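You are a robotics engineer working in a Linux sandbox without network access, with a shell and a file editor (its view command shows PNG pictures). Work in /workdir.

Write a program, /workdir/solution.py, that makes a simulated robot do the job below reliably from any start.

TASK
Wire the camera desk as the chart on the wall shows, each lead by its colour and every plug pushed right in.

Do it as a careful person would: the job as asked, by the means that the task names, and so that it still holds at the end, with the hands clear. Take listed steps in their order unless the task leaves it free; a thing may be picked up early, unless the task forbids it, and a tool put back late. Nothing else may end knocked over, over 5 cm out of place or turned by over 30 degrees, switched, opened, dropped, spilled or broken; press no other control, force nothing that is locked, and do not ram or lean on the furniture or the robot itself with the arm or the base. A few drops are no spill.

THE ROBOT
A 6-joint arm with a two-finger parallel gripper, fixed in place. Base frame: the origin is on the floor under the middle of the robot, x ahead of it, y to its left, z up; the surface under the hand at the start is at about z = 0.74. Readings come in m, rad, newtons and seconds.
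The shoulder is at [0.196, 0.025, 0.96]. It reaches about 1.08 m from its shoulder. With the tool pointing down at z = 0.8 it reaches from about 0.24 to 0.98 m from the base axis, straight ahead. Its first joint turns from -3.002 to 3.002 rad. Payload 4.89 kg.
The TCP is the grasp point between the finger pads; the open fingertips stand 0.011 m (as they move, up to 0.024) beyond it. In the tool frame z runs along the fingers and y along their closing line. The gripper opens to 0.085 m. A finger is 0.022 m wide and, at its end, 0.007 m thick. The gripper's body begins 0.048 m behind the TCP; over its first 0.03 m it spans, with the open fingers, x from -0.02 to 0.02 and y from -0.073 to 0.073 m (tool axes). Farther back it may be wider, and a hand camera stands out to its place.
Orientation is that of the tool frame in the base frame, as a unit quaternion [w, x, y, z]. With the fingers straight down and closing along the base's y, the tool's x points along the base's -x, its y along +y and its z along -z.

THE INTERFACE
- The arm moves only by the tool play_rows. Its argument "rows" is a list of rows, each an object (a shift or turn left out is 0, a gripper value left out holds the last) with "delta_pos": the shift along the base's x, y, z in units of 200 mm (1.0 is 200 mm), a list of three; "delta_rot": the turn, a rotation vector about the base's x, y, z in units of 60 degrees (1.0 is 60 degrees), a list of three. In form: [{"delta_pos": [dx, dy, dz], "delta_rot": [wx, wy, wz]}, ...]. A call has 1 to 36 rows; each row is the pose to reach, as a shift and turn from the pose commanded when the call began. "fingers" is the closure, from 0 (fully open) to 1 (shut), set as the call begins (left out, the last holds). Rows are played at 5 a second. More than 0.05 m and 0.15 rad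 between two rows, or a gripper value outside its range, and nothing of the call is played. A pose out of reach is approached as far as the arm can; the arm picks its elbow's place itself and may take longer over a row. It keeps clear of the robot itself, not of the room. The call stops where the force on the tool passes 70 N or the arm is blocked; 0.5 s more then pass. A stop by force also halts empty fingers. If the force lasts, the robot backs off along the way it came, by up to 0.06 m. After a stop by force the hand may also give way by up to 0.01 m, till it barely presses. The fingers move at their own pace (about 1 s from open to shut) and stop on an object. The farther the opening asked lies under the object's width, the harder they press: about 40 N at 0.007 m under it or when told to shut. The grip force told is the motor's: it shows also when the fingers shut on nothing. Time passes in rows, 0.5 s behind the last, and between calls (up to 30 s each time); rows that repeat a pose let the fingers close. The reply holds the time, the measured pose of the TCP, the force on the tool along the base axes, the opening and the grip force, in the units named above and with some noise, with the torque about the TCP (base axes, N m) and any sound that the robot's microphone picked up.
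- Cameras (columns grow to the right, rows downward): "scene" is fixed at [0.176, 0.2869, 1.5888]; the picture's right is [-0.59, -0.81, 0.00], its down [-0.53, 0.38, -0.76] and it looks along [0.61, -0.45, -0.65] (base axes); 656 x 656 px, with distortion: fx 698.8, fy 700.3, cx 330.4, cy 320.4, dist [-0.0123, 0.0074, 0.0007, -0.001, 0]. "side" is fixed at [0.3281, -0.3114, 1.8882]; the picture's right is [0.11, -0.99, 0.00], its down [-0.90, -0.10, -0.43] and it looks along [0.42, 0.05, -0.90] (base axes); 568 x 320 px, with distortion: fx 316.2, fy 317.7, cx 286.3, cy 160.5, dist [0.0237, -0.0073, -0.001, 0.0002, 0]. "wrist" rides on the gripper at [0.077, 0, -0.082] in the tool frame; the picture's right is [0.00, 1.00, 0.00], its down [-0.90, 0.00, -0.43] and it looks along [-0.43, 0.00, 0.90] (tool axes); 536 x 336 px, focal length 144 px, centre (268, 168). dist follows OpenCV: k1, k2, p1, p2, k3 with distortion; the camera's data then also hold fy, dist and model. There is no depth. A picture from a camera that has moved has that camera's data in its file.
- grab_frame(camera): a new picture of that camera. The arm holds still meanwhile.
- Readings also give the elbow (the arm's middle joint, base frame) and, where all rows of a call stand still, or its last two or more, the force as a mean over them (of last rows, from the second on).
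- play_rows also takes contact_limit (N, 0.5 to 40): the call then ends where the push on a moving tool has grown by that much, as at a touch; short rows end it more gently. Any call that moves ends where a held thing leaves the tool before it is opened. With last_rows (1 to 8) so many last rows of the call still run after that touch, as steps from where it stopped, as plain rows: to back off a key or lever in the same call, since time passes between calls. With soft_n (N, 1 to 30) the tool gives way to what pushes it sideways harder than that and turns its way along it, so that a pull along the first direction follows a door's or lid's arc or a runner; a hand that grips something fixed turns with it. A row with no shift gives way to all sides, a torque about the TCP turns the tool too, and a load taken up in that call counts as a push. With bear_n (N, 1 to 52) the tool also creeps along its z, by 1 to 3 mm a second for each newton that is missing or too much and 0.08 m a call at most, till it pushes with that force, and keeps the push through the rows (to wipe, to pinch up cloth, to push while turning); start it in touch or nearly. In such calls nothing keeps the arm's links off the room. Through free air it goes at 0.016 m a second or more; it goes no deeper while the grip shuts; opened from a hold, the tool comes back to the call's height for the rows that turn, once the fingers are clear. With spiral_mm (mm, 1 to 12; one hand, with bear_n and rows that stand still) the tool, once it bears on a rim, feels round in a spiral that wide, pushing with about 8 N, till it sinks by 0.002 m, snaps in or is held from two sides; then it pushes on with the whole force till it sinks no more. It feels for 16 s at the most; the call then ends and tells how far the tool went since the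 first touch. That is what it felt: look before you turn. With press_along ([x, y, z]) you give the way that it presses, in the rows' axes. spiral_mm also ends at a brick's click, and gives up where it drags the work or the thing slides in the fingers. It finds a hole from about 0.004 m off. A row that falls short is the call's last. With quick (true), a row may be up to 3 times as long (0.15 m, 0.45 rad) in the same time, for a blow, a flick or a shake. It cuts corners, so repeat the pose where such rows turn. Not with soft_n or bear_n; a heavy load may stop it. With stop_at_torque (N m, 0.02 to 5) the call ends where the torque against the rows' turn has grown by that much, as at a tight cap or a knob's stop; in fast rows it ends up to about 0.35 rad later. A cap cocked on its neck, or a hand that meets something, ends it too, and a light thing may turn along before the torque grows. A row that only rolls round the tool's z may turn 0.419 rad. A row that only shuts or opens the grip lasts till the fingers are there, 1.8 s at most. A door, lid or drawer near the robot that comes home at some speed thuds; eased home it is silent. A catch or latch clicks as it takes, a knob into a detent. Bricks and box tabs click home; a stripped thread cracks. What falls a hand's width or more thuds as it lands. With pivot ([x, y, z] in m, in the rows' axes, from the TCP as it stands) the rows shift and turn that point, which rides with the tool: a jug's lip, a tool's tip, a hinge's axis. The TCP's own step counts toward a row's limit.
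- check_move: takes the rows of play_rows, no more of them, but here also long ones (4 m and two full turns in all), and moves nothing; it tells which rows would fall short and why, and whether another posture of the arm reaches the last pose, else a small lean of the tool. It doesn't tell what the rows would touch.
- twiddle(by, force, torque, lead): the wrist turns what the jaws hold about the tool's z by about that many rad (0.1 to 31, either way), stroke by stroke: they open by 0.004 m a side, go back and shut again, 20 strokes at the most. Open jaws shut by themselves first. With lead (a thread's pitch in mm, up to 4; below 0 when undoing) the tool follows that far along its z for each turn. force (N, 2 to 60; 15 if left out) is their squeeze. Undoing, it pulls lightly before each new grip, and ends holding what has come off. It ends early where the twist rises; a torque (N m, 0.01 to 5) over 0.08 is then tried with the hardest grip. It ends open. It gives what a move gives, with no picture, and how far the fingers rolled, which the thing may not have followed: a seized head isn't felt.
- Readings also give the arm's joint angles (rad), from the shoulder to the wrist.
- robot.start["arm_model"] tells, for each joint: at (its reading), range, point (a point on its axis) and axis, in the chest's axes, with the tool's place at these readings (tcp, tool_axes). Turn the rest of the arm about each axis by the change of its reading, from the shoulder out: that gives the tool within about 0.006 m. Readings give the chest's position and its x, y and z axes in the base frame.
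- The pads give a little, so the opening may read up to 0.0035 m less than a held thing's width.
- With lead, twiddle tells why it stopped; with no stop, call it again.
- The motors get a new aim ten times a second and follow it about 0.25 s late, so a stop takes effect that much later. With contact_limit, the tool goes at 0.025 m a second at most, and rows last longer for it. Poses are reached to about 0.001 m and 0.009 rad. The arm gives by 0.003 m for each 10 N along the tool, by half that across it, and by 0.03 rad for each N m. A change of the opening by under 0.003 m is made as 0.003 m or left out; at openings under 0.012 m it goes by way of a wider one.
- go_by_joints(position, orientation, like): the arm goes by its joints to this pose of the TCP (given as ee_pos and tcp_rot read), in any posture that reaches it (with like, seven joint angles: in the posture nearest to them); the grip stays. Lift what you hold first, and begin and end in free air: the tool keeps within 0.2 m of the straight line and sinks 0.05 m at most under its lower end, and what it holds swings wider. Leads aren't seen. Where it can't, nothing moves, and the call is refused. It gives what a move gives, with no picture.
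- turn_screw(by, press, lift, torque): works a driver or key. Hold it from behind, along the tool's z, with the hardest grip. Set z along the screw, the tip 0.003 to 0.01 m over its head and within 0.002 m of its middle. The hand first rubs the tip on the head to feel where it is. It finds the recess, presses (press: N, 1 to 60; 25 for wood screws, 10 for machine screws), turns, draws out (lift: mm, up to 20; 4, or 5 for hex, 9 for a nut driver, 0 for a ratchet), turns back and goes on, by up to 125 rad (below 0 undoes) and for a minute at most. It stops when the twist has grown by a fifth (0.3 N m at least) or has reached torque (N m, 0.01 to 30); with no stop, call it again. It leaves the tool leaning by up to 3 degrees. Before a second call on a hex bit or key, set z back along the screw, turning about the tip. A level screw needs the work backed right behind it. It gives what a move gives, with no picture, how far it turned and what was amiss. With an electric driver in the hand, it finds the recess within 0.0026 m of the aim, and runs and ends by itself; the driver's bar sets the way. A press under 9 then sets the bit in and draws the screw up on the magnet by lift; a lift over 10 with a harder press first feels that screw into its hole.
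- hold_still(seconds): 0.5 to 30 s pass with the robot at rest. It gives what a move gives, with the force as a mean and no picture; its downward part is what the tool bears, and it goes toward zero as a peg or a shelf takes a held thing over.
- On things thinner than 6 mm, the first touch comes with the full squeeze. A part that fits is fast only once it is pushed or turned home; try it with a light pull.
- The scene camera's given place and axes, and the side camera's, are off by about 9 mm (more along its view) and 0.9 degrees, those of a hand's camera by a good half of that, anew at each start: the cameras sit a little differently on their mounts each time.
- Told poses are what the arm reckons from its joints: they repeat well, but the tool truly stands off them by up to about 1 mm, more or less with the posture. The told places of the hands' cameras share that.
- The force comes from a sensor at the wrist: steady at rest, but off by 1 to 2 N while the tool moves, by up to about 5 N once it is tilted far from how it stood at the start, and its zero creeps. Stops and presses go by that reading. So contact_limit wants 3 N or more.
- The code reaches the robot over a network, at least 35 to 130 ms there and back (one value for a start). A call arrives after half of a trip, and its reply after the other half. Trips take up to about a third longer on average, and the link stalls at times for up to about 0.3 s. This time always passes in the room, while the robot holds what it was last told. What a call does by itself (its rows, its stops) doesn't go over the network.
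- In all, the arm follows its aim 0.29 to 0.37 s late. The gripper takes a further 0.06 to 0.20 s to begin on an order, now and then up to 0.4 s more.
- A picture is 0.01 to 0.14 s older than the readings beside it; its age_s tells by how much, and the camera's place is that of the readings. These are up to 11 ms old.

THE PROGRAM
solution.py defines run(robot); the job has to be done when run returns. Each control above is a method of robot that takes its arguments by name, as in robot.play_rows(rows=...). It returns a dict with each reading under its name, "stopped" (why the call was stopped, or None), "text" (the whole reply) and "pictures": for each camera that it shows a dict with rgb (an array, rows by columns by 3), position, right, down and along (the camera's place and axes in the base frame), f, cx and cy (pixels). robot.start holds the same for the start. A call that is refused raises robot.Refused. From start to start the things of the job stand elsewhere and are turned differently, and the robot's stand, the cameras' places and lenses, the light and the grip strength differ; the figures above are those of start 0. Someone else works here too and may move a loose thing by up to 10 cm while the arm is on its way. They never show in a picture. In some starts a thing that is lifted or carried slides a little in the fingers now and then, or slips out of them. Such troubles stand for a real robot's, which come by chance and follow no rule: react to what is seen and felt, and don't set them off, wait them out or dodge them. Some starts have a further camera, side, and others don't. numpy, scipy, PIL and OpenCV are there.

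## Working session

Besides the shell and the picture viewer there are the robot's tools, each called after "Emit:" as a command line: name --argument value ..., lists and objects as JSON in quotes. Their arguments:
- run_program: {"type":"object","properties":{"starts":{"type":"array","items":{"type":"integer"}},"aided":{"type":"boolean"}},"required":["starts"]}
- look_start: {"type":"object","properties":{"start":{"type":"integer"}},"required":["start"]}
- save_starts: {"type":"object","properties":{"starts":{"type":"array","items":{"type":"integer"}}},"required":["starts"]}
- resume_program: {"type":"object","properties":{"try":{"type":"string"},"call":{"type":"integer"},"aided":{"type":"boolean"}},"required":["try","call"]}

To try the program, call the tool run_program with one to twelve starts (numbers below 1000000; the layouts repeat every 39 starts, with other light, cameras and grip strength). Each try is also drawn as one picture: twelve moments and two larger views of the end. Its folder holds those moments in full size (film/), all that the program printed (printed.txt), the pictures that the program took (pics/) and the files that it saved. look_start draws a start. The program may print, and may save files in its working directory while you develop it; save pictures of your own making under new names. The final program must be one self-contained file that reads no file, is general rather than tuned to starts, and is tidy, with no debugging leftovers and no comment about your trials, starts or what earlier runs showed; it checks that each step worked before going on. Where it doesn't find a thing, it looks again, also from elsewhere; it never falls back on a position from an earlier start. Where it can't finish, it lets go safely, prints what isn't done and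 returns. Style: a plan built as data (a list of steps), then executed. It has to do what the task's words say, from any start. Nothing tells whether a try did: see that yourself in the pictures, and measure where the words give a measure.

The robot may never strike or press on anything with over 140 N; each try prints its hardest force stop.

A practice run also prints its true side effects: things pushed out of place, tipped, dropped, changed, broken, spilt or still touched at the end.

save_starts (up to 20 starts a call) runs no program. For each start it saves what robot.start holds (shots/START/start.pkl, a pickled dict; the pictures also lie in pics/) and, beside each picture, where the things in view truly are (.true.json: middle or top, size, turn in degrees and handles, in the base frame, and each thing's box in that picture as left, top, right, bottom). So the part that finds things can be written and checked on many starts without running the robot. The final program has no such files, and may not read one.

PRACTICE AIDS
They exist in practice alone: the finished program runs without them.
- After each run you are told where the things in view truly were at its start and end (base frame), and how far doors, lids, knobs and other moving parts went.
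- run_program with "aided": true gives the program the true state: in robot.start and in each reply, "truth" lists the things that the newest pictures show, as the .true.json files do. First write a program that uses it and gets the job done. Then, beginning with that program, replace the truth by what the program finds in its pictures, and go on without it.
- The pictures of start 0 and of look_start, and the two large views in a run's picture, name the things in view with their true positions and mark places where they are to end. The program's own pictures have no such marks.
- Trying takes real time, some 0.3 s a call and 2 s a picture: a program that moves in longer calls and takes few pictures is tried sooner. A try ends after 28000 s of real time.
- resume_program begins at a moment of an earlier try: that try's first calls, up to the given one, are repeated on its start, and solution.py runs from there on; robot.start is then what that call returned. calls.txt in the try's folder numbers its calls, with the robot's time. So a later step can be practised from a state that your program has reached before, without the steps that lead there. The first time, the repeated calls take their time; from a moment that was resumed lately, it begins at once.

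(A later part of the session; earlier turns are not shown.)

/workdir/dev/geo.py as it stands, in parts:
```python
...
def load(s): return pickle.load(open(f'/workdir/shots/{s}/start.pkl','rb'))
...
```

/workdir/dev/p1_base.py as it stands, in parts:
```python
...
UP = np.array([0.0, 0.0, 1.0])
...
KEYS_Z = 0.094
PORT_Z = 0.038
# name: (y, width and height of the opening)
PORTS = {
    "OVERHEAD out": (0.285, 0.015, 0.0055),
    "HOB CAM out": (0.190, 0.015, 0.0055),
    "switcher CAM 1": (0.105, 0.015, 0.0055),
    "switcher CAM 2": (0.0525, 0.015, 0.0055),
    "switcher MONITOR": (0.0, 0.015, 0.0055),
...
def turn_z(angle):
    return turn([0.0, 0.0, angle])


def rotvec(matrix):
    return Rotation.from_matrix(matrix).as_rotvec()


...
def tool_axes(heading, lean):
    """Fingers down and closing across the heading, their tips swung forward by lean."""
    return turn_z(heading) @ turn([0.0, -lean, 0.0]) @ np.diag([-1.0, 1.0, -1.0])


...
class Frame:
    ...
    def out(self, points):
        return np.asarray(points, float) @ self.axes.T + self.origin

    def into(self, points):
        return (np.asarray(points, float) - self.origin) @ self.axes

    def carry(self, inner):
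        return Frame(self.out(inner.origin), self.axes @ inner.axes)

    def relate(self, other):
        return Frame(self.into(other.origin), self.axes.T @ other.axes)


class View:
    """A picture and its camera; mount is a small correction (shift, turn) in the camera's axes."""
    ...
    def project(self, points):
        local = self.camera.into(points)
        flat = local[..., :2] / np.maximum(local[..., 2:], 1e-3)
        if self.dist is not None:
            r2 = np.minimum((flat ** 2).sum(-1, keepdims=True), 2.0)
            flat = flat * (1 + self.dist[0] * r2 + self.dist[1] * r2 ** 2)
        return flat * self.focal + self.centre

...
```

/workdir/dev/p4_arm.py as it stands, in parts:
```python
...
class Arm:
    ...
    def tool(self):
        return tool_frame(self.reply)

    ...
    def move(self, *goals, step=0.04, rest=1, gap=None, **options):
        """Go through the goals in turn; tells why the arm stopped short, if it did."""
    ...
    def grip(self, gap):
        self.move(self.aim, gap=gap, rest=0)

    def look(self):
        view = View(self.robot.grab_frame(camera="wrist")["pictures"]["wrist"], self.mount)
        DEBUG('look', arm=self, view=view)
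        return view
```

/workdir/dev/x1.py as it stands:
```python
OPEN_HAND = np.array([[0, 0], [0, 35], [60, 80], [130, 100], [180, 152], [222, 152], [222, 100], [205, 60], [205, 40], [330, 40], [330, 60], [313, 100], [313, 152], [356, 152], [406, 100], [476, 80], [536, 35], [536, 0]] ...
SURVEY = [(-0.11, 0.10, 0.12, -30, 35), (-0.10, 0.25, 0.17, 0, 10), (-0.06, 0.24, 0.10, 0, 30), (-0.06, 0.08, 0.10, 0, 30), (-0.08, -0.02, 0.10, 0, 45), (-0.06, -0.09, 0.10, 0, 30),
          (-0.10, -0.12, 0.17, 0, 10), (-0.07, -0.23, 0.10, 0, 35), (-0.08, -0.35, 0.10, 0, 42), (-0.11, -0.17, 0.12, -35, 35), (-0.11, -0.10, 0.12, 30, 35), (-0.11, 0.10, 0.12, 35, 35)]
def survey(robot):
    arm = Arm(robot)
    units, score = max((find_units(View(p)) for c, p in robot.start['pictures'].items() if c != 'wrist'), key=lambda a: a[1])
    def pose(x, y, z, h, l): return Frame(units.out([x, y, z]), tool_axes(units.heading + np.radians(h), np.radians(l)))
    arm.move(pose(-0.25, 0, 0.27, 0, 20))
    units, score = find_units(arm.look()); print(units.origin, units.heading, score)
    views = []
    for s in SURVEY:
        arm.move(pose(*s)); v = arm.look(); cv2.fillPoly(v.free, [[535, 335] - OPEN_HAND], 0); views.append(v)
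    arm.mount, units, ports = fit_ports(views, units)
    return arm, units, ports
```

```bash
cd /workdir; for s in 21 26; do grep -E -A14 "^mount" runs/004_start$s/printed.txt | grep -v goal; grep TOUCH runs/004_start$s/printed.txt; done; ls runs/004_start21/pics | grep -v wrist | grep png; python3 -c "
import cv2,glob,numpy as np
a=[cv2.imread(sorted(glob.glob(f'runs/004_start{s}/pics/*scene.png'))[-1]) for s in (21,26)]
cv2.imwrite('dev/a.png',np.hstack(a))"
```

```text
mount [ 8.12  6.67 -3.26  4.01 -4.86  2.94] units [ 0.791  -0.3194  0.7431] -0.0 [3 3 5 6 6 7 6 5 4 3]
[[ 0.06 -0.07 -0.04  0.04  0.01 -0.04  0.05 -0.01 -0.   -0.  ]
 [-0.07 -0.02  0.09  0.11  0.06 -0.03  0.05  0.01 -0.08 -0.13]
 [-0.04  0.05  0.03 -0.02  0.    0.07 -0.05 -0.02 -0.02  0.03]]
   4 [-0.02  0.02] [0.05 0.02]
   2 [0.04 0.1 ] [0.04 0.02]
   4 [-0.04  0.06] [0.08 0.05]
   10 [ 0.03 -0.07] [0.04 0.05]
   5 [-0.07  0.07] [0.15 0.09]
   5 [ 0.04 -0.02] [0.08 0.05]
   6 [-0.01  0.04] [0.05 0.06]
   4 [-0.04 -0.01] [0.05 0.04]
   4 [ 0.01 -0.04] [0.04 0.06]
   4 [-0.01 -0.03] [0.01 0.05]
TOUCH 0.021 0 0.023800000000000043
TOUCH 0.021 20 0.025800000000000045
TOUCH 0.035 20 0.0252
TOUCH 0.021 35 0.025499999999999967
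TOUCH 0.021 45 0.024399999999999977
TOUCH 0.021 55 0.022299999999999986
mount [-1.05  2.96  9.13  0.78  4.06 -5.69] units [ 0.7416 -0.2196  0.743 ] -0.03 [2 3 6 7 4 7 6 5 2 3]
[[-0.12  0.19  0.03  0.04 -0.07 -0.01 -0.12 -0.   -0.01  0.06]
 [-0.09  0.28  0.01  0.06  0.03  0.02 -0.14 -0.11 -0.06  0.  ]
 [-0.1  -0.15 -0.12 -0.11 -0.08 -0.07  0.17  0.08  0.23  0.17]]
   3 [-0.09 -0.02] [0.04 0.03]
   4 [-0.02  0.13] [0.04 0.08]
   5 [ 0.1  -0.14] [0.05 0.14]
   9 [-0.   -0.13] [0.07 0.07]
   6 [0.06 0.04] [0.07 0.05]
   4 [-0.01 -0.05] [0.06 0.14]
   4 [0.01 0.02] [0.04 0.04]
   3 [-0.09  0.08] [0.02 0.07]
   3 [0.01 0.12] [0.05 0.04]
   4 [-0.06  0.05] [0.03 0.03]
TOUCH 0.021 0 0.02410000000000001
TOUCH 0.021 20 0.02629999999999999
TOUCH 0.035 20 0.025399999999999978
TOUCH 0.021 35 0.025900000000000034
TOUCH 0.021 45 0.024599999999999955
TOUCH 0.021 55 0.022700000000000053
000_scene.png
000_side.png
074_scene.png
075_side.png
```

View /workdir/dev/a.png

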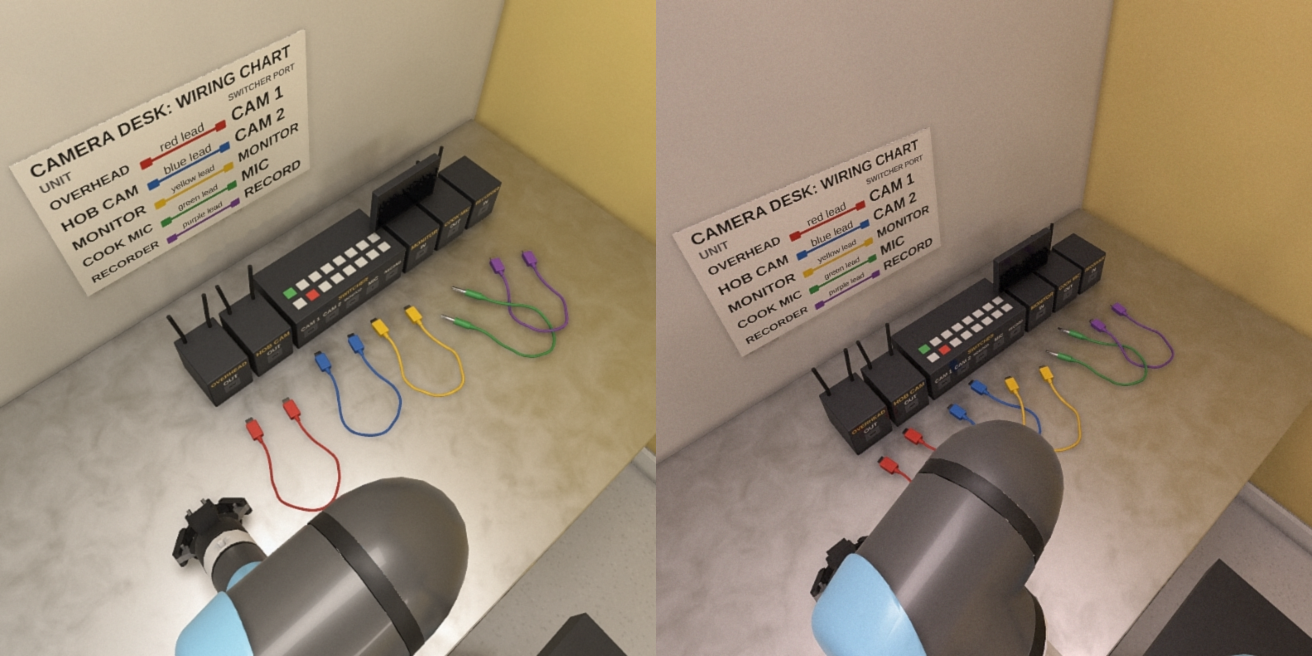

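```bash
cd /workdir/dev; sed -i 's/^PORT_Z = 0.038/PORT_Z = 0.040/' p1_base.py
cat > dbg.py <<'E'


_DBG = open('debug.txt', 'w')
_KNOWN = ('clock', 'ee_pos', 'tcp_rot', 'ft_force', 'wrist_torque', 'finger_gap', 'finger_force', 'joint angles', 'elbow', 'chest position', 'chest axes', "joints allow a turn about the tool's z of")
_LOOKS = []
def SAY(*a):
    np.set_printoptions(suppress=True, linewidth=200)
    print(*a, file=_DBG, flush=True)
def DEBUG(kind, **k):
    if kind == 'fit':
        SAY('mount', (k['mount'] * 1000).round(2), 'units', k['units'].origin.round(4), np.degrees(k['units'].heading).round(2), k['counts'])
        SAY(((k['places'] - k['nominal']) * 1000).round(2).T)
        SAY(' '.join(f"{len(f)}:{np.abs(v.project(k['units'].out(k['places'][f])) - px).mean():.2f}" for v, f, px in k['sightings']))
    elif kind == 'play':
        a = k['arm']; r = a.reply
        o = {x: (np.round(y, 3).tolist()) for x, y in k['options'].items() if x != 'press_along'}
        SAY(f"  t{r['clock']} at", a.tool.origin.round(4), 'err', ((a.tool.origin - k['goal'].origin) * 1000).round(1), (rotvec(a.tool.axes @ k['goal'].axes.T) * 1000).round(0), 'F', r['ft_force'], 'T', r['wrist_torque'], 'gap', r['finger_gap'], r['finger_force'], o or '',
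              [l.replace("the force on the tool changed by as much as was asked; the commanded pose now lies on the row's line, as far along as the tool got", 'TOUCH') for l in r['text'].split('\n') if l.split(':')[0] not in _KNOWN] or '')
    elif kind == 'look':
        import pickle
        a = k['arm']
        rec = dict(picture=k['reply']['pictures']['wrist'], truth=k['reply'].get('truth'), tool=(a.tool.origin, a.tool.axes), gap=a.gap, mount=a.mount, clock=a.reply['clock'])
        with open('looks.pkl', 'ab') as f: pickle.dump(rec, f)
        _LOOKS.append(rec['truth']); SAY('  look', len(_LOOKS) - 1)
    else:
        SAY(kind, *[f'{a}={np.round(b, 4).tolist() if isinstance(b, (np.ndarray, float)) else b}' for a, b in k.items()])
E
python3 - <<'E'
s=open('p4_arm.py').read()
s=s.replace('''        view = View(self.robot.grab_frame(camera="wrist")["pictures"]["wrist"], self.mount)
        DEBUG('look', arm=self, view=view)
        return view''','''        reply = self.robot.grab_frame(camera="wrist")
        DEBUG('look', arm=self, reply=reply)
        return View(reply["pictures"]["wrist"], self.mount)''')
open('p4_arm.py','w').write(s)
s=open('x1.py').read()
a=s.index('SURVEY = ');b=s.index('def survey')
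s=s[:a]+'''SURVEY = [(-0.07, 0.20, 0.14, 30, 30), (-0.09, 0.26, 0.20, 0, 12), (-0.05, 0.26, 0.11, 0, 35), (-0.08, 0.12, 0.13, -35, 35), (-0.05, 0.10, 0.11, 0, 35), (-0.07, -0.02, 0.10, 0, 48), (-0.05, -0.10, 0.11, 0, 35),
          (-0.08, -0.10, 0.13, 30, 35), (-0.09, -0.12, 0.20, 0, 12), (-0.06, -0.23, 0.11, 0, 38), (-0.07, -0.35, 0.11, 0, 42), (-0.08, -0.25, 0.13, -35, 35)]
'''+s[b:]
s=s.replace("print(units","SAY(units")
open('x1.py','w').write(s)
E
cat > x2.py <<'E'
def run(robot):
    arm, units, ports = survey(robot)
    def pose(x, y, z, h, l): return Frame(units.out([x, y, z]), tool_axes(units.heading + np.radians(h), np.radians(l)))
    jobs = [('red', 'OVERHEAD out', 20), ('red', 'switcher CAM 1', 20), ('blue', 'HOB CAM out', 20), ('blue', 'switcher CAM 2', 20), ('green', 'switcher MIC', 20), ('green', 'COOK MIC out', 30), ('yellow', 'switcher MONITOR', 20), ('yellow', 'MONITOR in', 20), ('purple', 'switcher RECORD', 25), ('purple', 'RECORDER in', 40)]
    for colour, port, lean in jobs:
        SAY('=====', colour, port)
        th = np.radians(lean)
        arm.move(pose(-0.16, max(PORTS[port][0] * 0.7, -0.25), 0.19, 0, 10), gap=0.04); arm.look()
        ts = [t for t in _LOOKS[-1] if t['name'] == colour + ' plug' and t['centre'][2] < 0.77]
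        if not ts: SAY('none'); continue
        t = max(ts, key=lambda t: t['centre'][1]); SAY(t)
        hd = np.radians(t['yaw'] + 90); L = t['size'][2]; nose = 0.030 if colour == 'green' else 0.011
        plug = Frame(np.array(t['centre']), turn_z(hd)); plug = plug.carry(Frame(np.array([L / 2 - nose, 0, 0]), np.eye(3)))
        plug.origin[2] = 0.747
        g = Frame(plug.out([-0.021 - 0.0237 * np.sin(th), 0, -0.007 + 0.0237 * np.cos(th) + 0.011 * np.sin(th) + 0.002]), tool_axes(hd, th))
        up = lambda f, d: Frame(f.origin + d * UP, f.axes)
        arm.move(up(g, 0.05), gap=t['size'][0] + 0.014); arm.look()
        arm.move(g, step=0.015); arm.look(); arm.grip(0); arm.look()
        held = plug.relate(g)
        arm.move(up(g, 0.06), step=0.02); arm.look()
        at = lambda d: Frame(ports[port] - units.axes[:, 0] * d, units.axes).carry(held)
        arm.move(up(at(nose + 0.02), 0.03), at(nose + 0.006), step=0.025); arm.look()
        arm.move(at(0.0), step=0.002, contact_limit=5, rest=0)
        SAY('depth left', (units.into(at(0).origin) - units.into(arm.tool.origin)) * 1000)
        arm.look()
        arm.move(arm.aim, rest=3, bear_n=25, press_along=units.axes[:, 0].tolist(), spiral_mm=4)
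        SAY('depth left', (units.into(at(0).origin) - units.into(arm.tool.origin)) * 1000)
        arm.look(); SAY([t for t in _LOOKS[-1] if t['name'] == colour + ' plug'])
        arm.grip(t['size'][0] + 0.008)
        arm.move(Frame(arm.aim.out([0, 0, -0.07]), arm.aim.axes), step=0.02); arm.look()
        SAY([(t['centre'], t['yaw'], t['tilt']) for t in _LOOKS[-1] if t['name'] == colour + ' plug'], ports[port])
    arm.move(pose(-0.2, -0.05, 0.22, 0, 15), gap=0.085); arm.look()
E
cat p1_base.py p2_survey.py p4_arm.py dbg.py x1.py x2.py > ../solution.py
```

```text
(no output)
```

Emit:
run_program --starts '[0]' --aided true

```text
start 0: the program ran to its end; ended at 298 s after 218 calls; force stops 0; side effects: none; picture: runs/005_start0/film.png
truly, at the start (base frame, m): red lead middle [0.597, -0.014, 0.743]; red plug middle [0.705, 0.028, 0.747], turned -88.0 degrees; red plug middle [0.708, -0.047, 0.747], turned -88.0 degrees; blue lead middle [0.627, -0.17, 0.743]; blue plug middle [0.737, -0.133, 0.747], turned -90.0 degrees; blue plug middle [0.736, -0.208, 0.747], turned -90.0 degrees; yellow lead middle [0.616, -0.328, 0.743]; yellow plug middle [0.717, -0.27, 0.747], turned -79.0 degrees; yellow plug middle [0.731, -0.343, 0.747], turned -79.0 degrees; green lead middle [0.665, -0.377, 0.748]; green plug middle [0.788, -0.41, 0.747], turned -123.0 degrees; green plug middle [0.748, -0.473, 0.747], turned -123.0 degrees; purple lead middle [0.67, -0.574, 0.743]; purple plug middle [0.781, -0.539, 0.747], turned -91.0 degrees; purple plug middle [0.779, -0.614, 0.747], turned -91.0 degrees
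truly, at the end (base frame, m): red lead middle [0.719, -0.075, 0.761]; red plug middle [0.823, 0.014, 0.78], turned -89.0 degrees; red plug middle [0.825, -0.164, 0.779], turned -93.0 degrees; blue lead middle [0.719, -0.15, 0.761]; blue plug middle [0.825, -0.081, 0.78], turned -88.0 degrees; blue plug middle [0.825, -0.217, 0.781], turned -91.0 degrees; yellow lead middle [0.712, -0.341, 0.752]; yellow plug middle [0.825, -0.272, 0.78], turned -86.0 degrees; yellow plug middle [0.804, -0.458, 0.747], turned -125.0 degrees; green lead middle [0.735, -0.425, 0.798]; green plug middle [0.836, -0.323, 0.78], turned -89.0 degrees; green plug middle [0.836, -0.555, 0.78], turned -90.0 degrees; purple lead middle [0.719, -0.561, 0.754]; purple plug middle [0.803, -0.417, 0.749], turned -43.0 degrees; purple plug middle [0.825, -0.65, 0.781], turned -91.0 degrees
```

```bash
cd /workdir; awk '/=====/{n++} n==1||n==2' runs/005_start0/debug.txt | cut -c1-420; grep -E "=====|depth|sp" runs/005_start0/debug.txt | sed -E 's/.*(F \[[^]]*\]).*(gap [0-9.]*).*\} (\[.*)/\1 \2 \3/' | cut -c1-300 | tail -32
```

```text
===== red OVERHEAD out
  t36.1 at [ 0.6814 -0.071   0.9299] err [-0.4 -0.4  0.4] [-2.  4.  0.] F [0.2, -0.7, -0.2] T [0.09, 0.02, 0.01] gap 0.04 0.0 {'fingers': 0.532} 
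  look 13
{'name': 'red plug', 'centre': [0.705, 0.028, 0.747], 'size': [0.021, 0.014, 0.051], 'yaw': -88.0, 'tilt': 90, 'foot_top_z': [0.74, 0.754]}
  t37.9 at [0.6903 0.0274 0.8185] err [-0.1 -0.1  0.5] [-2.  1. -3.] F [0.0, -0.4, 0.4] T [0.03, 0.01, 0.0] gap 0.0352 0.1 {'fingers': 0.591} 
  look 14
  t39.6 at [0.6904 0.0275 0.7688] err [-0.   0.   0.8] [-2. -1. -3.] F [-0.1, -0.4, 0.7] T [0.04, 0.02, 0.01] gap 0.0352 0.0  
  look 15
  t41.2 at [0.6904 0.0275 0.7689] err [-0.   0.   0.9] [-2. -1. -3.] F [-0.2, -0.7, 1.1] T [0.08, 0.0, 0.03] gap 0.0208 39.9 {'fingers': 1.0} ['mean force: [-0.14, -0.61, 0.83]']
  look 16
  t42.8 at [0.6903 0.0274 0.8279] err [-0.1 -0.1 -0.1] [-2.  1. -3.] F [-0.4, -0.4, -0.4] T [0.03, -0.05, -0.01] gap 0.0208 39.9  
  look 17
  t45.0 at [0.7952 0.0148 0.8006] err [-0.5 -0.1  0.1] [2. 1. 1.] F [-0.2, -0.3, -0.2] T [0.03, -0.01, -0.01] gap 0.0208 39.6  
  look 18
  t46.7 at [0.8015 0.0155 0.8012] err [-11.2   0.6   0.7] [ 2. -3.  1.] F [-0.5, -0.1, 2.2] T [0.0, -0.09, 0.0] gap 0.0208 40.9 {'contact_limit': 5} ['stopped in row 5: TOUCH']
depth left [11.18942097 -0.55927137 -0.71601732]
  look 19
  t58.9 at [0.8116 0.0163 0.8065] err [10.1  0.8  5.3] [ -9. 147. -50.] F [-1.2, -0.4, -0.8] T [0.2, -0.03, -0.06] gap 0.0208 39.5 {'bear_n': 25, 'spiral_mm': 4} ['mean force: [-9.72, -0.46, 1.05]', 'the tool went since the first touch: [0.0078, 0.0015, 0.005]', 'stopped in row 4: it sank and bears again, or is held from two sides; the commanded pose is now the measured one']
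depth left [ 1.0896456  -1.36210228 -6.01601732]
  look 20
[{'name': 'red plug', 'centre': [0.823, 0.016, 0.783], 'size': [0.021, 0.014, 0.051], 'yaw': -93.0, 'tilt': 83, 'foot_top_z': [0.773, 0.793]}, {'name': 'red plug', 'centre': [0.745, -0.077, 0.747], 'size': [0.021, 0.014, 0.051], 'yaw': -119.0, 'tilt': 90, 'foot_top_z': [0.74, 0.754]}]
  t60.1 at [0.8117 0.0163 0.8066] err [0.1 0.  0.1] [-0. -2.  2.] F [0.0, -0.1, 0.2] T [0.01, -0.01, 0.0] gap 0.0289 0.0 {'fingers': 0.661} ['mean force: [-0.28, 0.05, -0.02]']
  t61.8 at [0.7979 0.0181 0.8746] err [ 0.5  0.3 -0.4] [-0. -2.  2.] F [0.3, 0.0, -0.5] T [0.0, 0.0, -0.02] gap 0.0289 0.0  
  look 21
[([0.823, 0.016, 0.78], -94.0, 89), ([0.745, -0.077, 0.747], -119.0, 90)] [0.84179514 0.01492943 0.77945105]
===== red switcher CAM 1
  t64.2 at [ 0.6815 -0.1963  0.9294] err [-0.3  0.3 -0.1] [ 2.  0. -2.] F [0.6, 0.2, -0.5] T [-0.03, 0.09, -0.03] gap 0.04 0.1 {'fingers': 0.532} 
  look 22
{'name': 'red plug', 'centre': [0.745, -0.077, 0.747], 'size': [0.021, 0.014, 0.051], 'yaw': -119.0, 'tilt': 90, 'foot_top_z': [0.74, 0.754]}
  t66.2 at [ 0.7326 -0.0696  0.8175] err [ 0.4  0.3 -0.5] [-4.  1.  5.] F [0.6, 0.1, -0.2] T [-0.03, 0.07, -0.04] gap 0.0348 0.2 {'fingers': 0.591} 
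  look 23
  t68.0 at [ 0.7329 -0.0698  0.7678] err [ 0.7  0.1 -0.2] [-4.  1.  5.] F [0.6, -0.5, 0.4] T [0.07, 0.08, 0.01] gap 0.0348 0.2  
  look 24
  t69.6 at [ 0.7328 -0.0698  0.7678] err [ 0.6  0.1 -0.2] [-4.  1.  5.] F [0.6, -0.5, 0.8] T [0.07, 0.1, 0.01] gap 0.0212 40.0 {'fingers': 1.0} ['mean force: [0.68, -0.38, 0.59]']
  look 25
  t71.2 at [ 0.7322 -0.0696  0.8276] err [-0.   0.3 -0.4] [-4.  1.  5.] F [0.8, -0.1, -0.4] T [0.0, 0.08, -0.07] gap 0.0212 39.8  
  look 26
  t73.6 at [ 0.796  -0.165   0.7998] err [ 0.4  0.1 -0.7] [-2.  5. -0.] F [0.0, -0.4, 0.4] T [0.04, 0.03, 0.02] gap 0.0212 40.2  
  look 27
  t75.4 at [ 0.8018 -0.165   0.8006] err [-10.8   0.1   0.1] [-2.  1. -0.] F [0.2, -0.2, 2.0] T [0.06, -0.01, 0.01] gap 0.0212 39.5 {'contact_limit': 5} ['stopped in row 6: TOUCH']
depth left [10.83659433 -0.12579746 -0.05535   ]
  look 28
  t80.7 at [ 0.8126 -0.1654  0.8038] err [10.8 -0.4  3.2] [ 8. 97.  3.] F [-2.6, -0.8, 1.9] T [0.05, -0.11, 0.02] gap 0.0208 39.2 {'bear_n': 25, 'spiral_mm': 4} ['mean force: [-8.87, 0.07, 2.39]', 'the tool went since the first touch: [0.0085, -0.0006, 0.0032]', 'heard: snap', 'stopped in row 4: it sank and bears again, or is held from two sides; the commanded pose is now the measured one']
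depth left [ 0.03648264  0.27117538 -3.25535   ]
  look 29
[{'name': 'red plug', 'centre': [0.823, 0.014, 0.78], 'size': [0.021, 0.014, 0.051], 'yaw': -89.0, 'tilt': 90, 'foot_top_z': [0.773, 0.787]}, {'name': 'red plug', 'centre': [0.825, -0.165, 0.782], 'size': [0.021, 0.014, 0.051], 'yaw': -90.0, 'tilt': 85, 'foot_top_z': [0.773, 0.791]}]
  t81.9 at [ 0.8129 -0.1656  0.8033] err [ 0.3 -0.2 -0.5] [ 0. -2. -0.] F [0.0, -0.4, 0.2] T [0.04, 0.01, 0.02] gap 0.0289 0.0 {'fingers': 0.661} ['mean force: [-0.64, -0.42, 0.73]']
  t83.7 at [ 0.7957 -0.1656  0.8712] err [ 0.5  0.2 -0.4] [ 0. -2. -0.] F [0.3, 0.0, -0.1] T [-0.02, 0.05, -0.01] gap 0.0289 0.1  
  look 30
[([0.823, 0.014, 0.78], -89.0, 90), ([0.825, -0.164, 0.781], -92.0, 87)] [ 0.84174243 -0.16513699  0.77951171]
===== blue HOB CAM out
depth left [ 9.02052236 -0.09921675  0.17651685]
F [-3.0, -0.8, 1.9] gap 0.0212 ['mean force: [-9.43, -0.24, 1.1]', 'the tool went since the first touch: [0.0104, -0.0005, 0.005]', 'heard: snap', 'stopped in row 4: it sank and bears again, or is held from two sides; the commanded pose is now the measured one']
depth left [-1.27961738  0.39789623 -4.82348315]
===== blue switcher CAM 2
depth left [10.51599088 -0.34787474 -0.19560728]
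F [-0.9, -1.2, -0.5] gap 0.0208 ['mean force: [-9.49, -0.48, 2.1]', 'the tool went since the first touch: [0.0084, 0.0003, 0.0027]', 'heard: snap', 'stopped in row 4: it sank and bears again, or is held from two sides; the commanded pose is now the measured one']
depth left [ 0.7159352  -0.15062161 -3.09560728]
===== green switcher MIC
depth left [17.43935945  0.38863373  0.65748041]
F [-0.9, -0.8, 0.2] gap 0.014 ['mean force: [-10.09, -0.3, 1.48]', 'the tool went since the first touch: [0.0161, -0.0001, 0.0014]', 'heard: snap', 'stopped in row 4: it sank and bears again, or is held from two sides; the commanded pose is now the measured one']
depth left [-3.66063972  0.38271957 -1.04251959]
===== green COOK MIC out
depth left [17.19181384  0.08412211  0.33196902]
F [-2.1, -0.8, 0.7] gap 0.014 ['mean force: [-8.72, 0.27, 0.54]', 'the tool went since the first touch: [0.0162, -0.0003, 0.0013]', 'heard: snap', 'stopped in row 4: it sank and bears again, or is held from two sides; the commanded pose is now the measured one']
depth left [-4.20824138  0.27812385 -0.96803098]
===== yellow switcher MONITOR
depth left [10.12520269  0.15775423 -0.38580975]
F [-1.0, -1.3, 0.4] gap 0.0208 ['mean force: [-9.16, -0.61, 2.44]', 'the tool went since the first touch: [0.0087, 0.0001, 0.0038]', 'heard: snap', 'stopped in row 4: it sank and bears again, or is held from two sides; the commanded pose is now the measured one']
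depth left [-0.4747969   0.15478314 -4.28580975]
===== yellow MONITOR in
depth left [19.46441648  0.76892094  2.65649769]
F [-5.6, 1.5, 1.2] gap 0.0208 ['mean force: [-7.21, -0.49, -0.06]', 'the tool went since the first touch: [0.0089, -0.0003, 0.0015]']
depth left [10.46444486  0.66639832  0.15649769]
===== purple switcher RECORD
depth left [ 7.65931306  1.03872421 -0.53320108]
F [-7.9, -3.0, 2.5] gap 0.0208 ['mean force: [-7.71, -0.41, -3.58]', 'the tool went since the first touch: [0.0023, 0.0, -0.0002]']
depth left [ 5.25936921  0.83805151 -0.23320108]
===== purple RECORDER in
depth left [ 8.48687319 -0.78688315  1.69361007]
F [-1.8, -0.5, 3.1] gap 0.0208 ['mean force: [-9.65, 0.32, 2.91]', 'the tool went since the first touch: [0.0081, -0.0008, 0.0035]', 'heard: snap', 'stopped in row 4: it sank and bears again, or is held from two sides; the commanded pose is now the measured one']
depth left [-1.1135749   0.81042598 -2.00638993]
```

View /workdir/runs/005_start0/film.png

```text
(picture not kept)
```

```bash
cd /workdir/dev; cat > looks.py <<'E'
import pickle,cv2,numpy as np,sys,glob
def loadlooks(run):
    L=[]
    with open(f'/workdir/runs/{run}/looks.pkl','rb') as f:
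        while True:
            try: L.append(pickle.load(f))
            except EOFError: return L
def sheet(ims,cols,name='/workdir/dev/a.png'):
    while len(ims)%cols: ims.append(ims[0]*0)
    cv2.imwrite(name,np.vstack([np.hstack(ims[i:i+cols]) for i in range(0,len(ims),cols)]))
def crop(rgb,box,z,label):
    x0,y0,x1,y1=box
    im=cv2.resize(np.ascontiguousarray(rgb[::-1,::-1,::-1][y0:y1,x0:x1]),None,fx=z,fy=z,interpolation=cv2.INTER_CUBIC)
    cv2.putText(im,str(label),(5,20),0,0.7,(255,255,0),2); return im
if __name__=='__main__':
    L=loadlooks(sys.argv[1]); mode=sys.argv[2]; idx=[int(a) for a in sys.argv[3:]]
    box,z,cols={'c':((208,70,328,190),3,5),'m':((148,50,388,230),2,3),'f':((0,0,536,336),1,3)}[mode]
    sheet([crop(L[i]['picture']['rgb'],box,z,i) for i in idx],cols)
E
python3 looks.py 005_start0 c 23 25 27 29 30 50 52 54 56 57  77 79 81 83 84 86 88 90 92 93 95 97 99 101 102
```

```text
(no output)
```

View /workdir/dev/a.png

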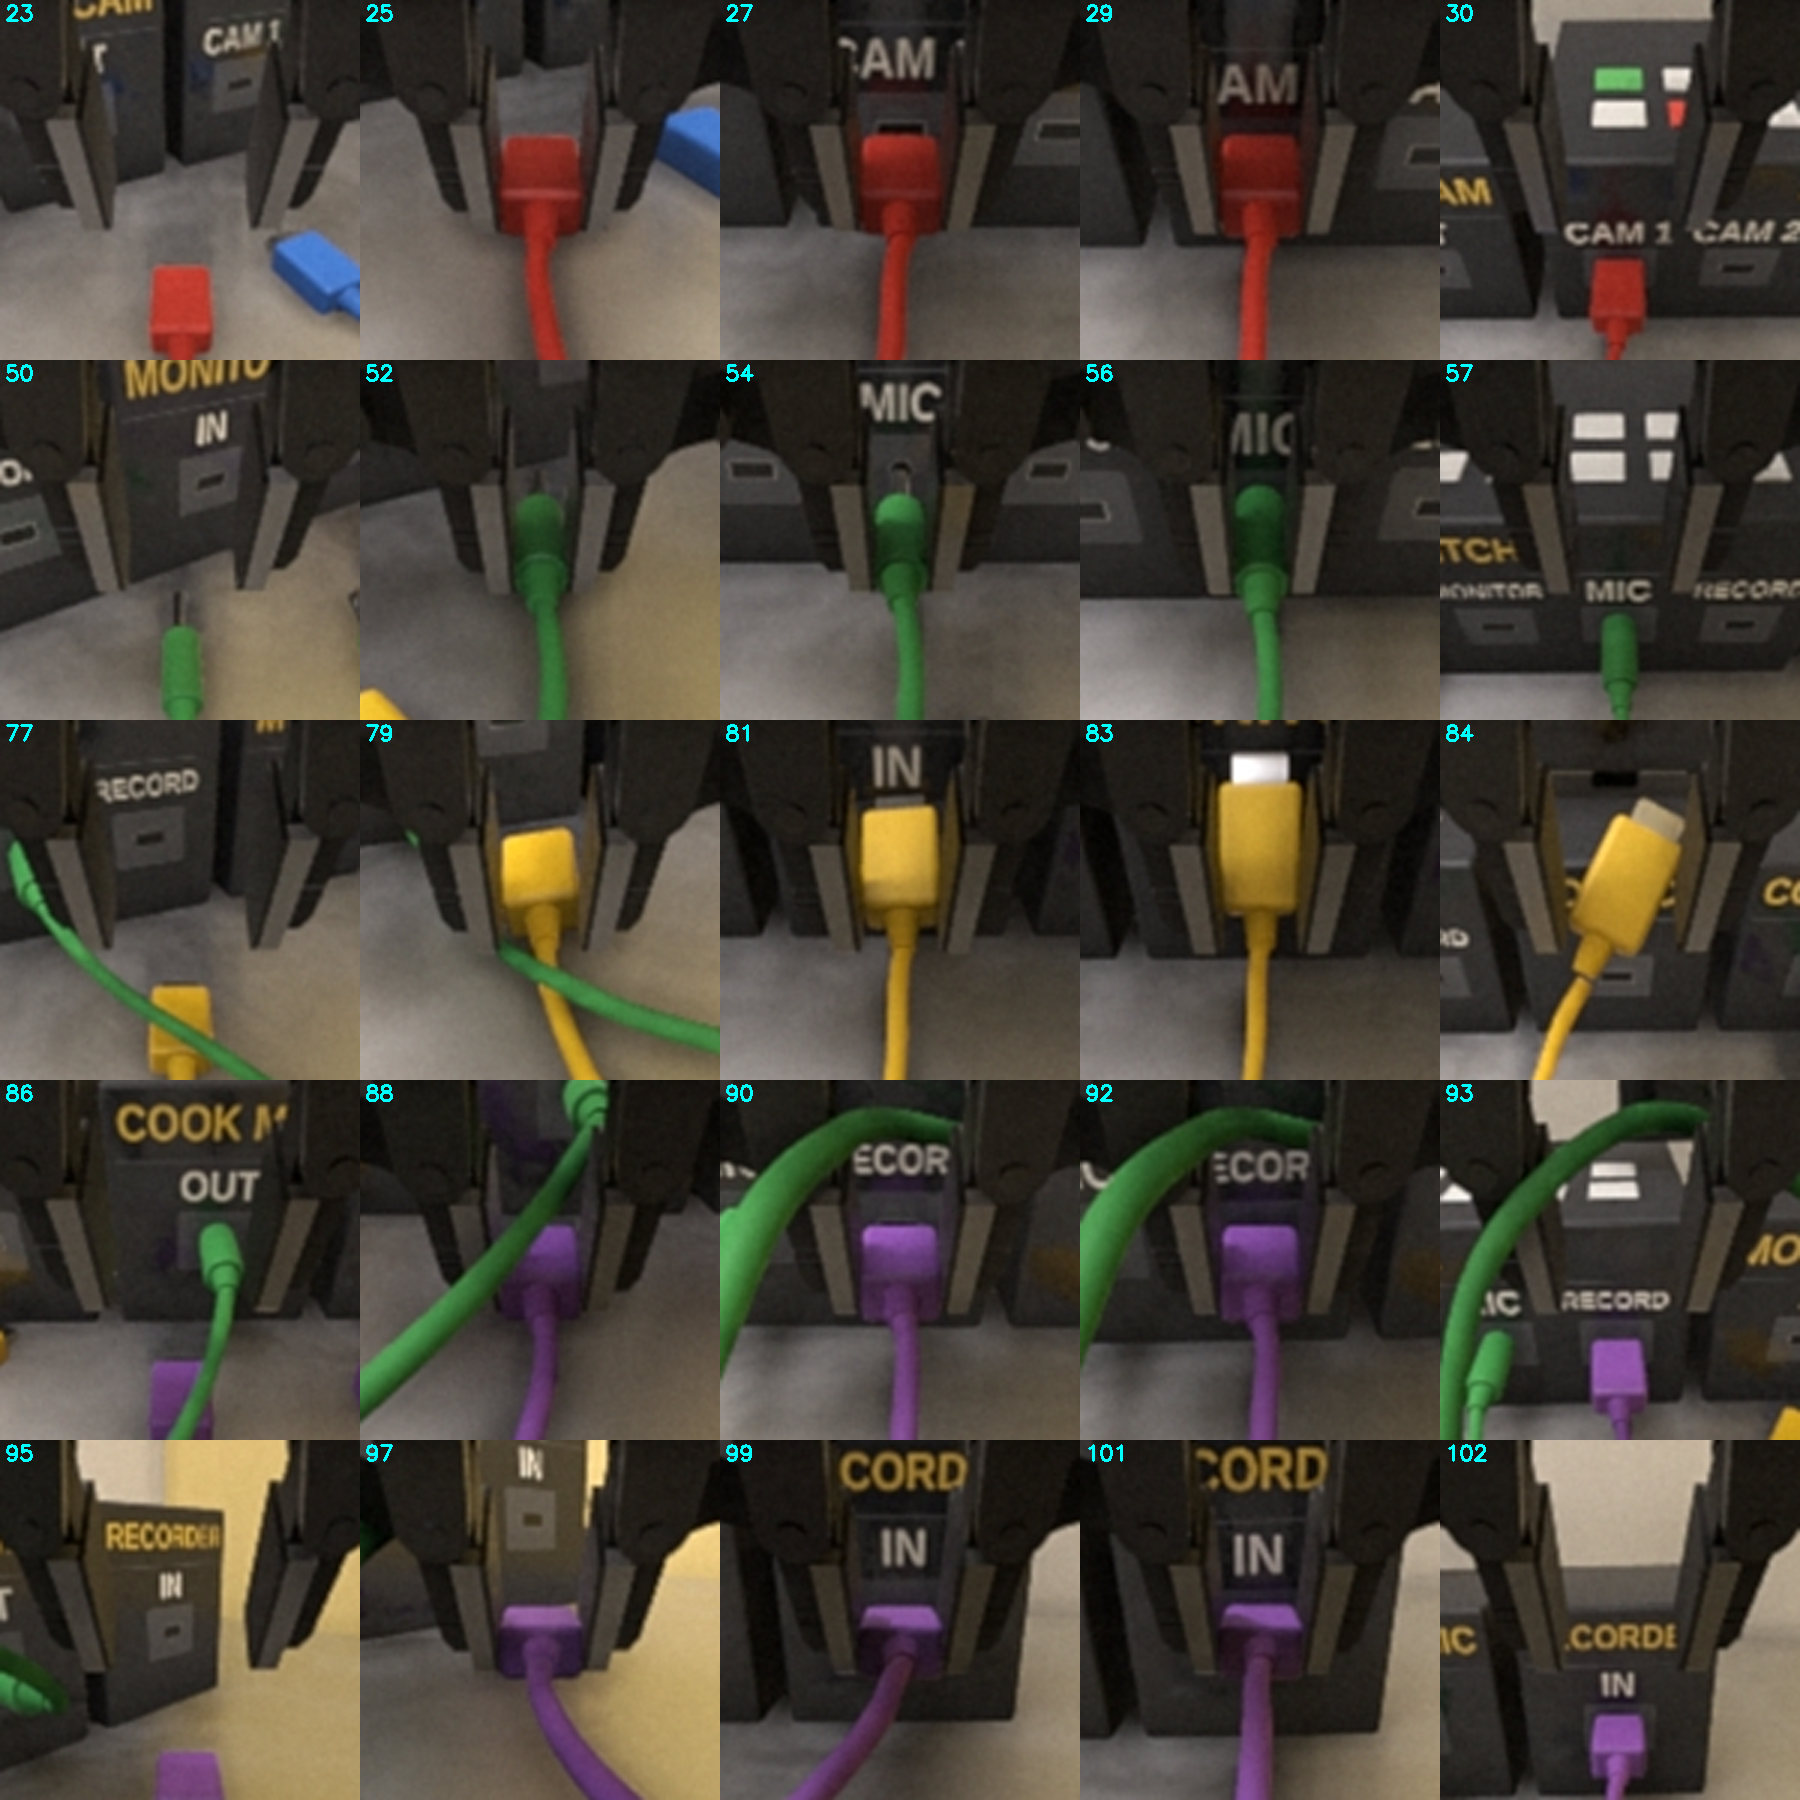

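```bash
cd /workdir/dev; python3 looks.py 005_start0 f 13 22 31 40 49 58 67 76 85 94 103 21; python3 - <<'E'
from looks import *
L=loadlooks('005_start0')
for i in (13,49,76,103):
    for t in L[i]['truth']:
        if 'lead' in t['name']: print(i,t['name'],t['corners'],t['top_z'])
E
```

```text
13 red lead [[0.684, -0.048, 0.747], [0.682, 0.027, 0.747], [0.547, 0.021, 0.743], [0.549, -0.053, 0.743]] 0.747
13 blue lead [[0.713, -0.208, 0.747], [0.713, -0.133, 0.747], [0.584, -0.122, 0.742], [0.59, -0.219, 0.742]] 0.747
13 yellow lead [[0.708, -0.348, 0.747], [0.694, -0.274, 0.747], [0.557, -0.307, 0.742], [0.568, -0.374, 0.743]] 0.747
13 green lead [[0.76, -0.392, 0.747], [0.643, -0.316, 0.75], [0.602, -0.38, 0.747], [0.719, -0.454, 0.747]] 0.753
13 purple lead [[0.757, -0.539, 0.747], [0.617, -0.541, 0.742], [0.613, -0.609, 0.742], [0.756, -0.614, 0.747]] 0.747
49 red lead [[0.801, -0.163, 0.777], [0.799, 0.014, 0.78], [0.695, -0.005, 0.757], [0.702, -0.149, 0.756]] 0.78
49 blue lead [[0.801, -0.217, 0.782], [0.802, -0.082, 0.781], [0.686, -0.09, 0.749], [0.686, -0.208, 0.754]] 0.782
49 yellow lead [[0.708, -0.348, 0.747], [0.694, -0.274, 0.747], [0.557, -0.307, 0.742], [0.568, -0.374, 0.743]] 0.747
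49 green lead [[0.76, -0.392, 0.747], [0.643, -0.316, 0.75], [0.602, -0.38, 0.747], [0.719, -0.454, 0.747]] 0.753
49 purple lead [[0.757, -0.539, 0.747], [0.617, -0.541, 0.742], [0.613, -0.609, 0.742], [0.756, -0.614, 0.747]] 0.747
76 red lead [[0.801, -0.163, 0.777], [0.799, 0.014, 0.78], [0.695, -0.005, 0.757], [0.702, -0.149, 0.756]] 0.78
76 blue lead [[0.801, -0.217, 0.782], [0.802, -0.082, 0.781], [0.686, -0.09, 0.749], [0.686, -0.208, 0.754]] 0.782
76 yellow lead [[0.801, -0.269, 0.781], [0.653, -0.233, 0.75], [0.619, -0.286, 0.742], [0.736, -0.349, 0.747]] 0.782
76 green lead [[0.802, -0.555, 0.78], [0.802, -0.323, 0.78], [0.706, -0.368, 0.767], [0.71, -0.515, 0.76]] 0.78
76 purple lead [[0.757, -0.539, 0.747], [0.617, -0.541, 0.742], [0.613, -0.609, 0.742], [0.756, -0.614, 0.747]] 0.747
103 red lead [[0.801, -0.163, 0.777], [0.799, 0.014, 0.78], [0.695, -0.005, 0.757], [0.702, -0.149, 0.756]] 0.78
103 blue lead [[0.801, -0.217, 0.782], [0.802, -0.082, 0.781], [0.686, -0.09, 0.749], [0.686, -0.208, 0.754]] 0.782
103 yellow lead [[0.801, -0.273, 0.78], [0.69, -0.273, 0.754], [0.662, -0.374, 0.743], [0.784, -0.445, 0.746]] 0.78
103 green lead [[0.802, -0.555, 0.779], [0.802, -0.323, 0.78], [0.7, -0.357, 0.79], [0.782, -0.545, 0.786]] 0.823
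103 purple lead [[0.801, -0.65, 0.782], [0.787, -0.434, 0.751], [0.702, -0.491, 0.743], [0.703, -0.638, 0.759]] 0.782
```

View /workdir/dev/a.png

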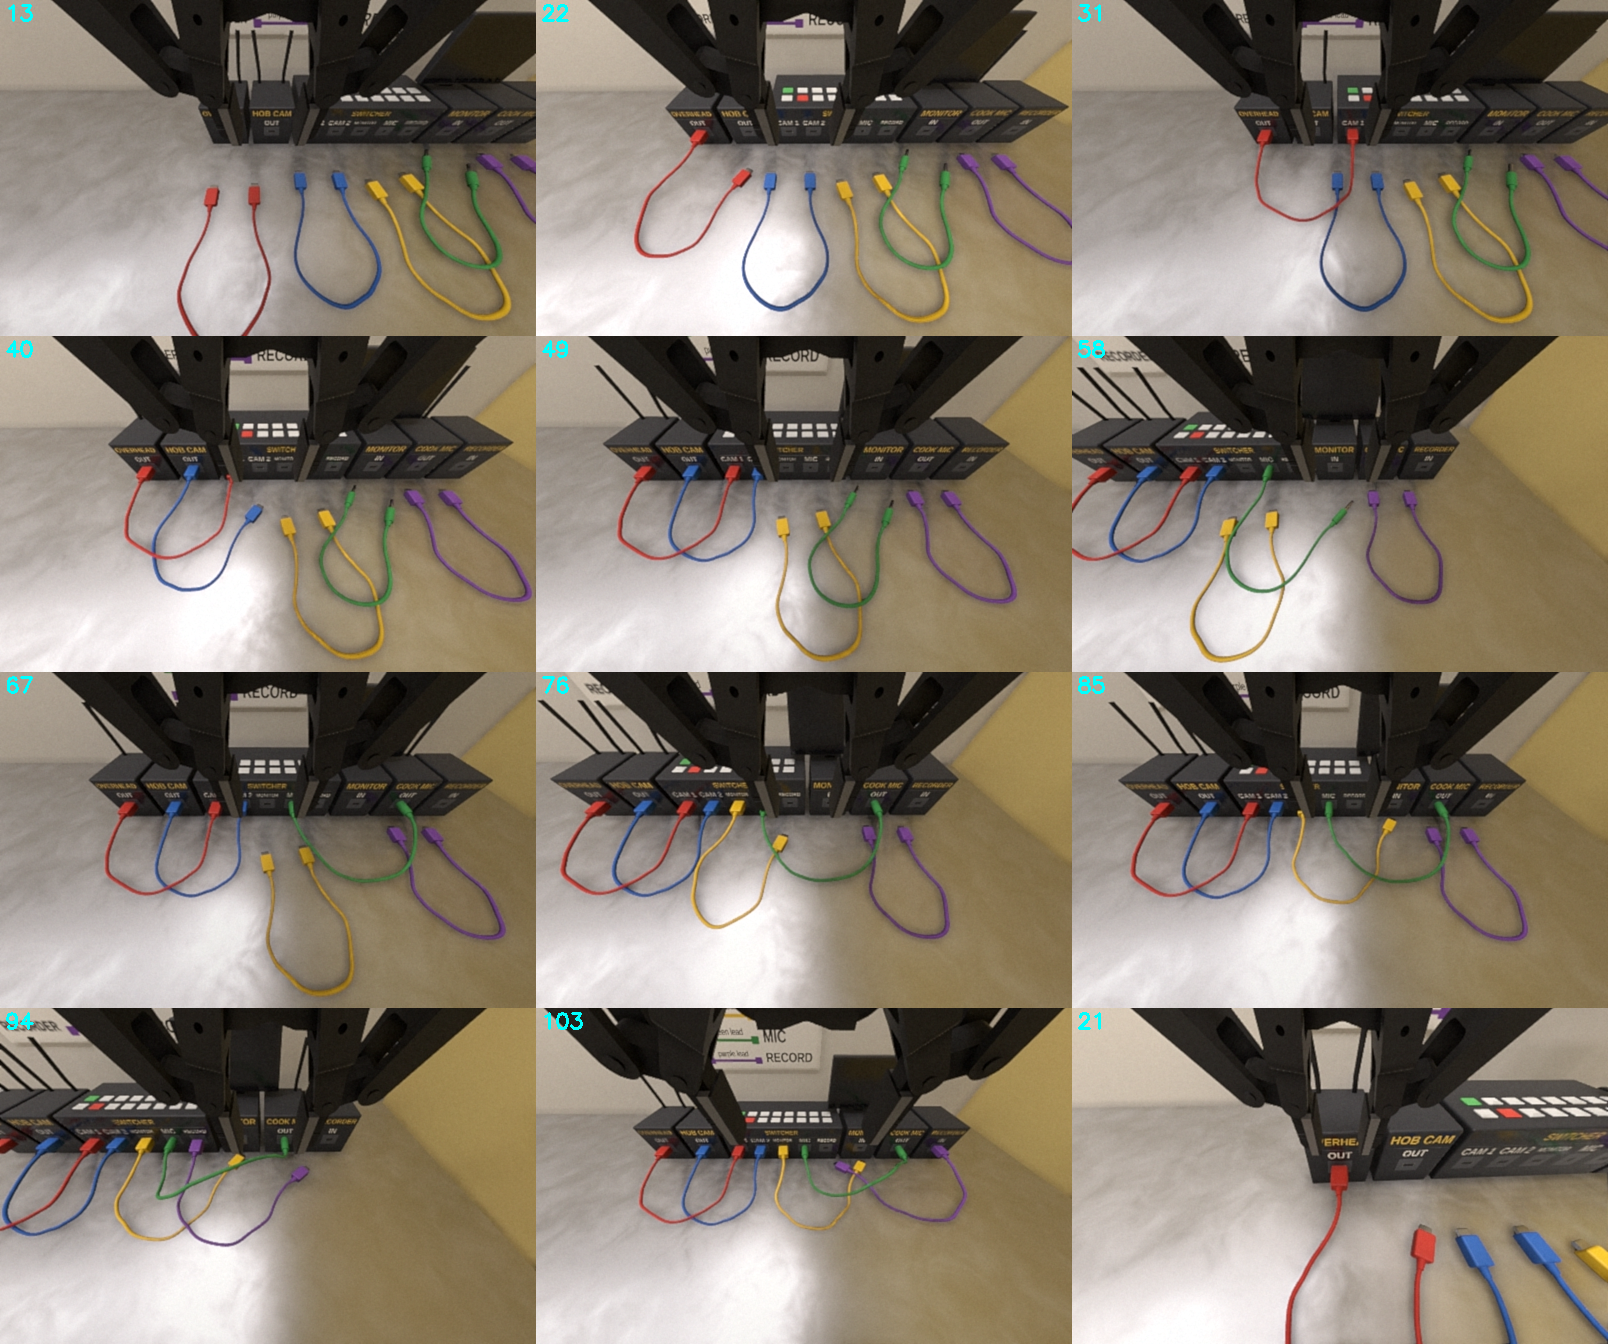

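```bash
cd /workdir/dev; cat > x2.py <<'E'
def run(robot):
    arm, units, ports = survey(robot)
    def pose(x, y, z, h, l): return Frame(units.out([x, y, z]), tool_axes(units.heading + np.radians(h), np.radians(l)))
    jobs = [('red', 'OVERHEAD out', 20), ('green', 'switcher MIC', 20), ('purple', 'RECORDER in', 40)]
    for colour, port, lean in jobs:
        SAY('=====', colour, port)
        th = np.radians(lean)
        arm.move(pose(-0.16, max(PORTS[port][0] * 0.7, -0.25), 0.19, 0, 10), gap=0.04); arm.look()
        ts = [t for t in _LOOKS[-1] if t['name'] == colour + ' plug' and t['centre'][2] < 0.77]
        t = (max if colour != 'purple' else min)(ts, key=lambda t: t['centre'][1]); SAY(t)
        hd = np.radians(t['yaw'] + 90); L = t['size'][2]; nose = 0.030 if colour == 'green' else 0.009
        plug = Frame(np.array(t['centre']), turn_z(hd)); plug = plug.carry(Frame(np.array([L / 2 - nose, 0, 0]), np.eye(3)))
        plug.origin[2] = 0.747
        g = Frame(plug.out([-0.021 - 0.0237 * np.sin(th), 0, -0.007 + 0.0237 * np.cos(th) + 0.011 * np.sin(th) + 0.0015]), tool_axes(hd, th))
        up = lambda f, d: Frame(f.origin + d * UP, f.axes)
        arm.move(up(g, 0.05), gap=t['size'][0] + 0.014); arm.look()
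        arm.move(g, step=0.015); arm.grip(0); arm.look()
        held = plug.relate(Frame(np.r_[g.origin[:2], arm.tool.origin[2]], arm.tool.axes))
        arm.move(up(g, 0.06), step=0.02); arm.look()
        at = lambda d, y=0, z=0: Frame(ports[port] + units.axes @ [d - nose, y, z], units.axes).carry(held)
        where = lambda: (units.into(arm.tool.origin) - units.into(at(0).origin)) * 1000
        arm.move(up(at(-0.02), 0.03), at(-0.005), step=0.025); arm.look()
        for y, z in [(0, 0), (0, .5), (0, -.5), (0, 1), (0, -1), (.5, 0), (-.5, 0), (1, 0), (-1, 0), (0, 1.5), (0, -1.5), (1.5, 0), (-1.5, 0), (0, 2.5), (0, -2.5)]:
            arm.move(at(-0.003, y / 1000, z / 1000), step=0.005)
            a = where(); f0 = np.array(arm.reply['ft_force'])
            s = arm.move(at(0.004 if colour != 'green' else 0.008, y / 1000, z / 1000), step=0.001, rest=2, contact_limit=8)
            SAY('TRY', y, z, a.round(1), '->', where().round(1), (np.array(arm.reply['ft_force']) - f0).round(1), s and 'stopped')
            arm.move(at(-0.003, y / 1000, z / 1000), step=0.003, rest=0); arm.look()
        arm.move(at(-0.003), step=0.005)
        for d in np.arange(-0.001, nose + 0.012, 0.001 if colour != 'green' else 0.002):
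            arm.move(at(d), rest=1)
            SAY('STEP', round(d * 1000), where().round(1), arm.reply['ft_force'], arm.reply['wrist_torque'], 'snap' in arm.reply['text'])
            if arm.reply['ft_force'][0] < -28: break
        arm.look(); SAY('SEEN', [t for t in _LOOKS[-1] if t['name'] == colour + ' plug'])
        arm.move(at(where()[0] / 1000), rest=1)
        arm.grip(t['size'][0] + 0.008)
        arm.move(Frame(arm.aim.out([0, 0, -0.07]), arm.aim.axes), step=0.02); arm.look()
        SAY('SEEN', [(t['centre'], t['yaw'], t['tilt']) for t in _LOOKS[-1] if t['name'] == colour + ' plug'], ports[port])
E
cat p1_base.py p2_survey.py p4_arm.py dbg.py x1.py x2.py > ../solution.py
```

```text
(no output)
```

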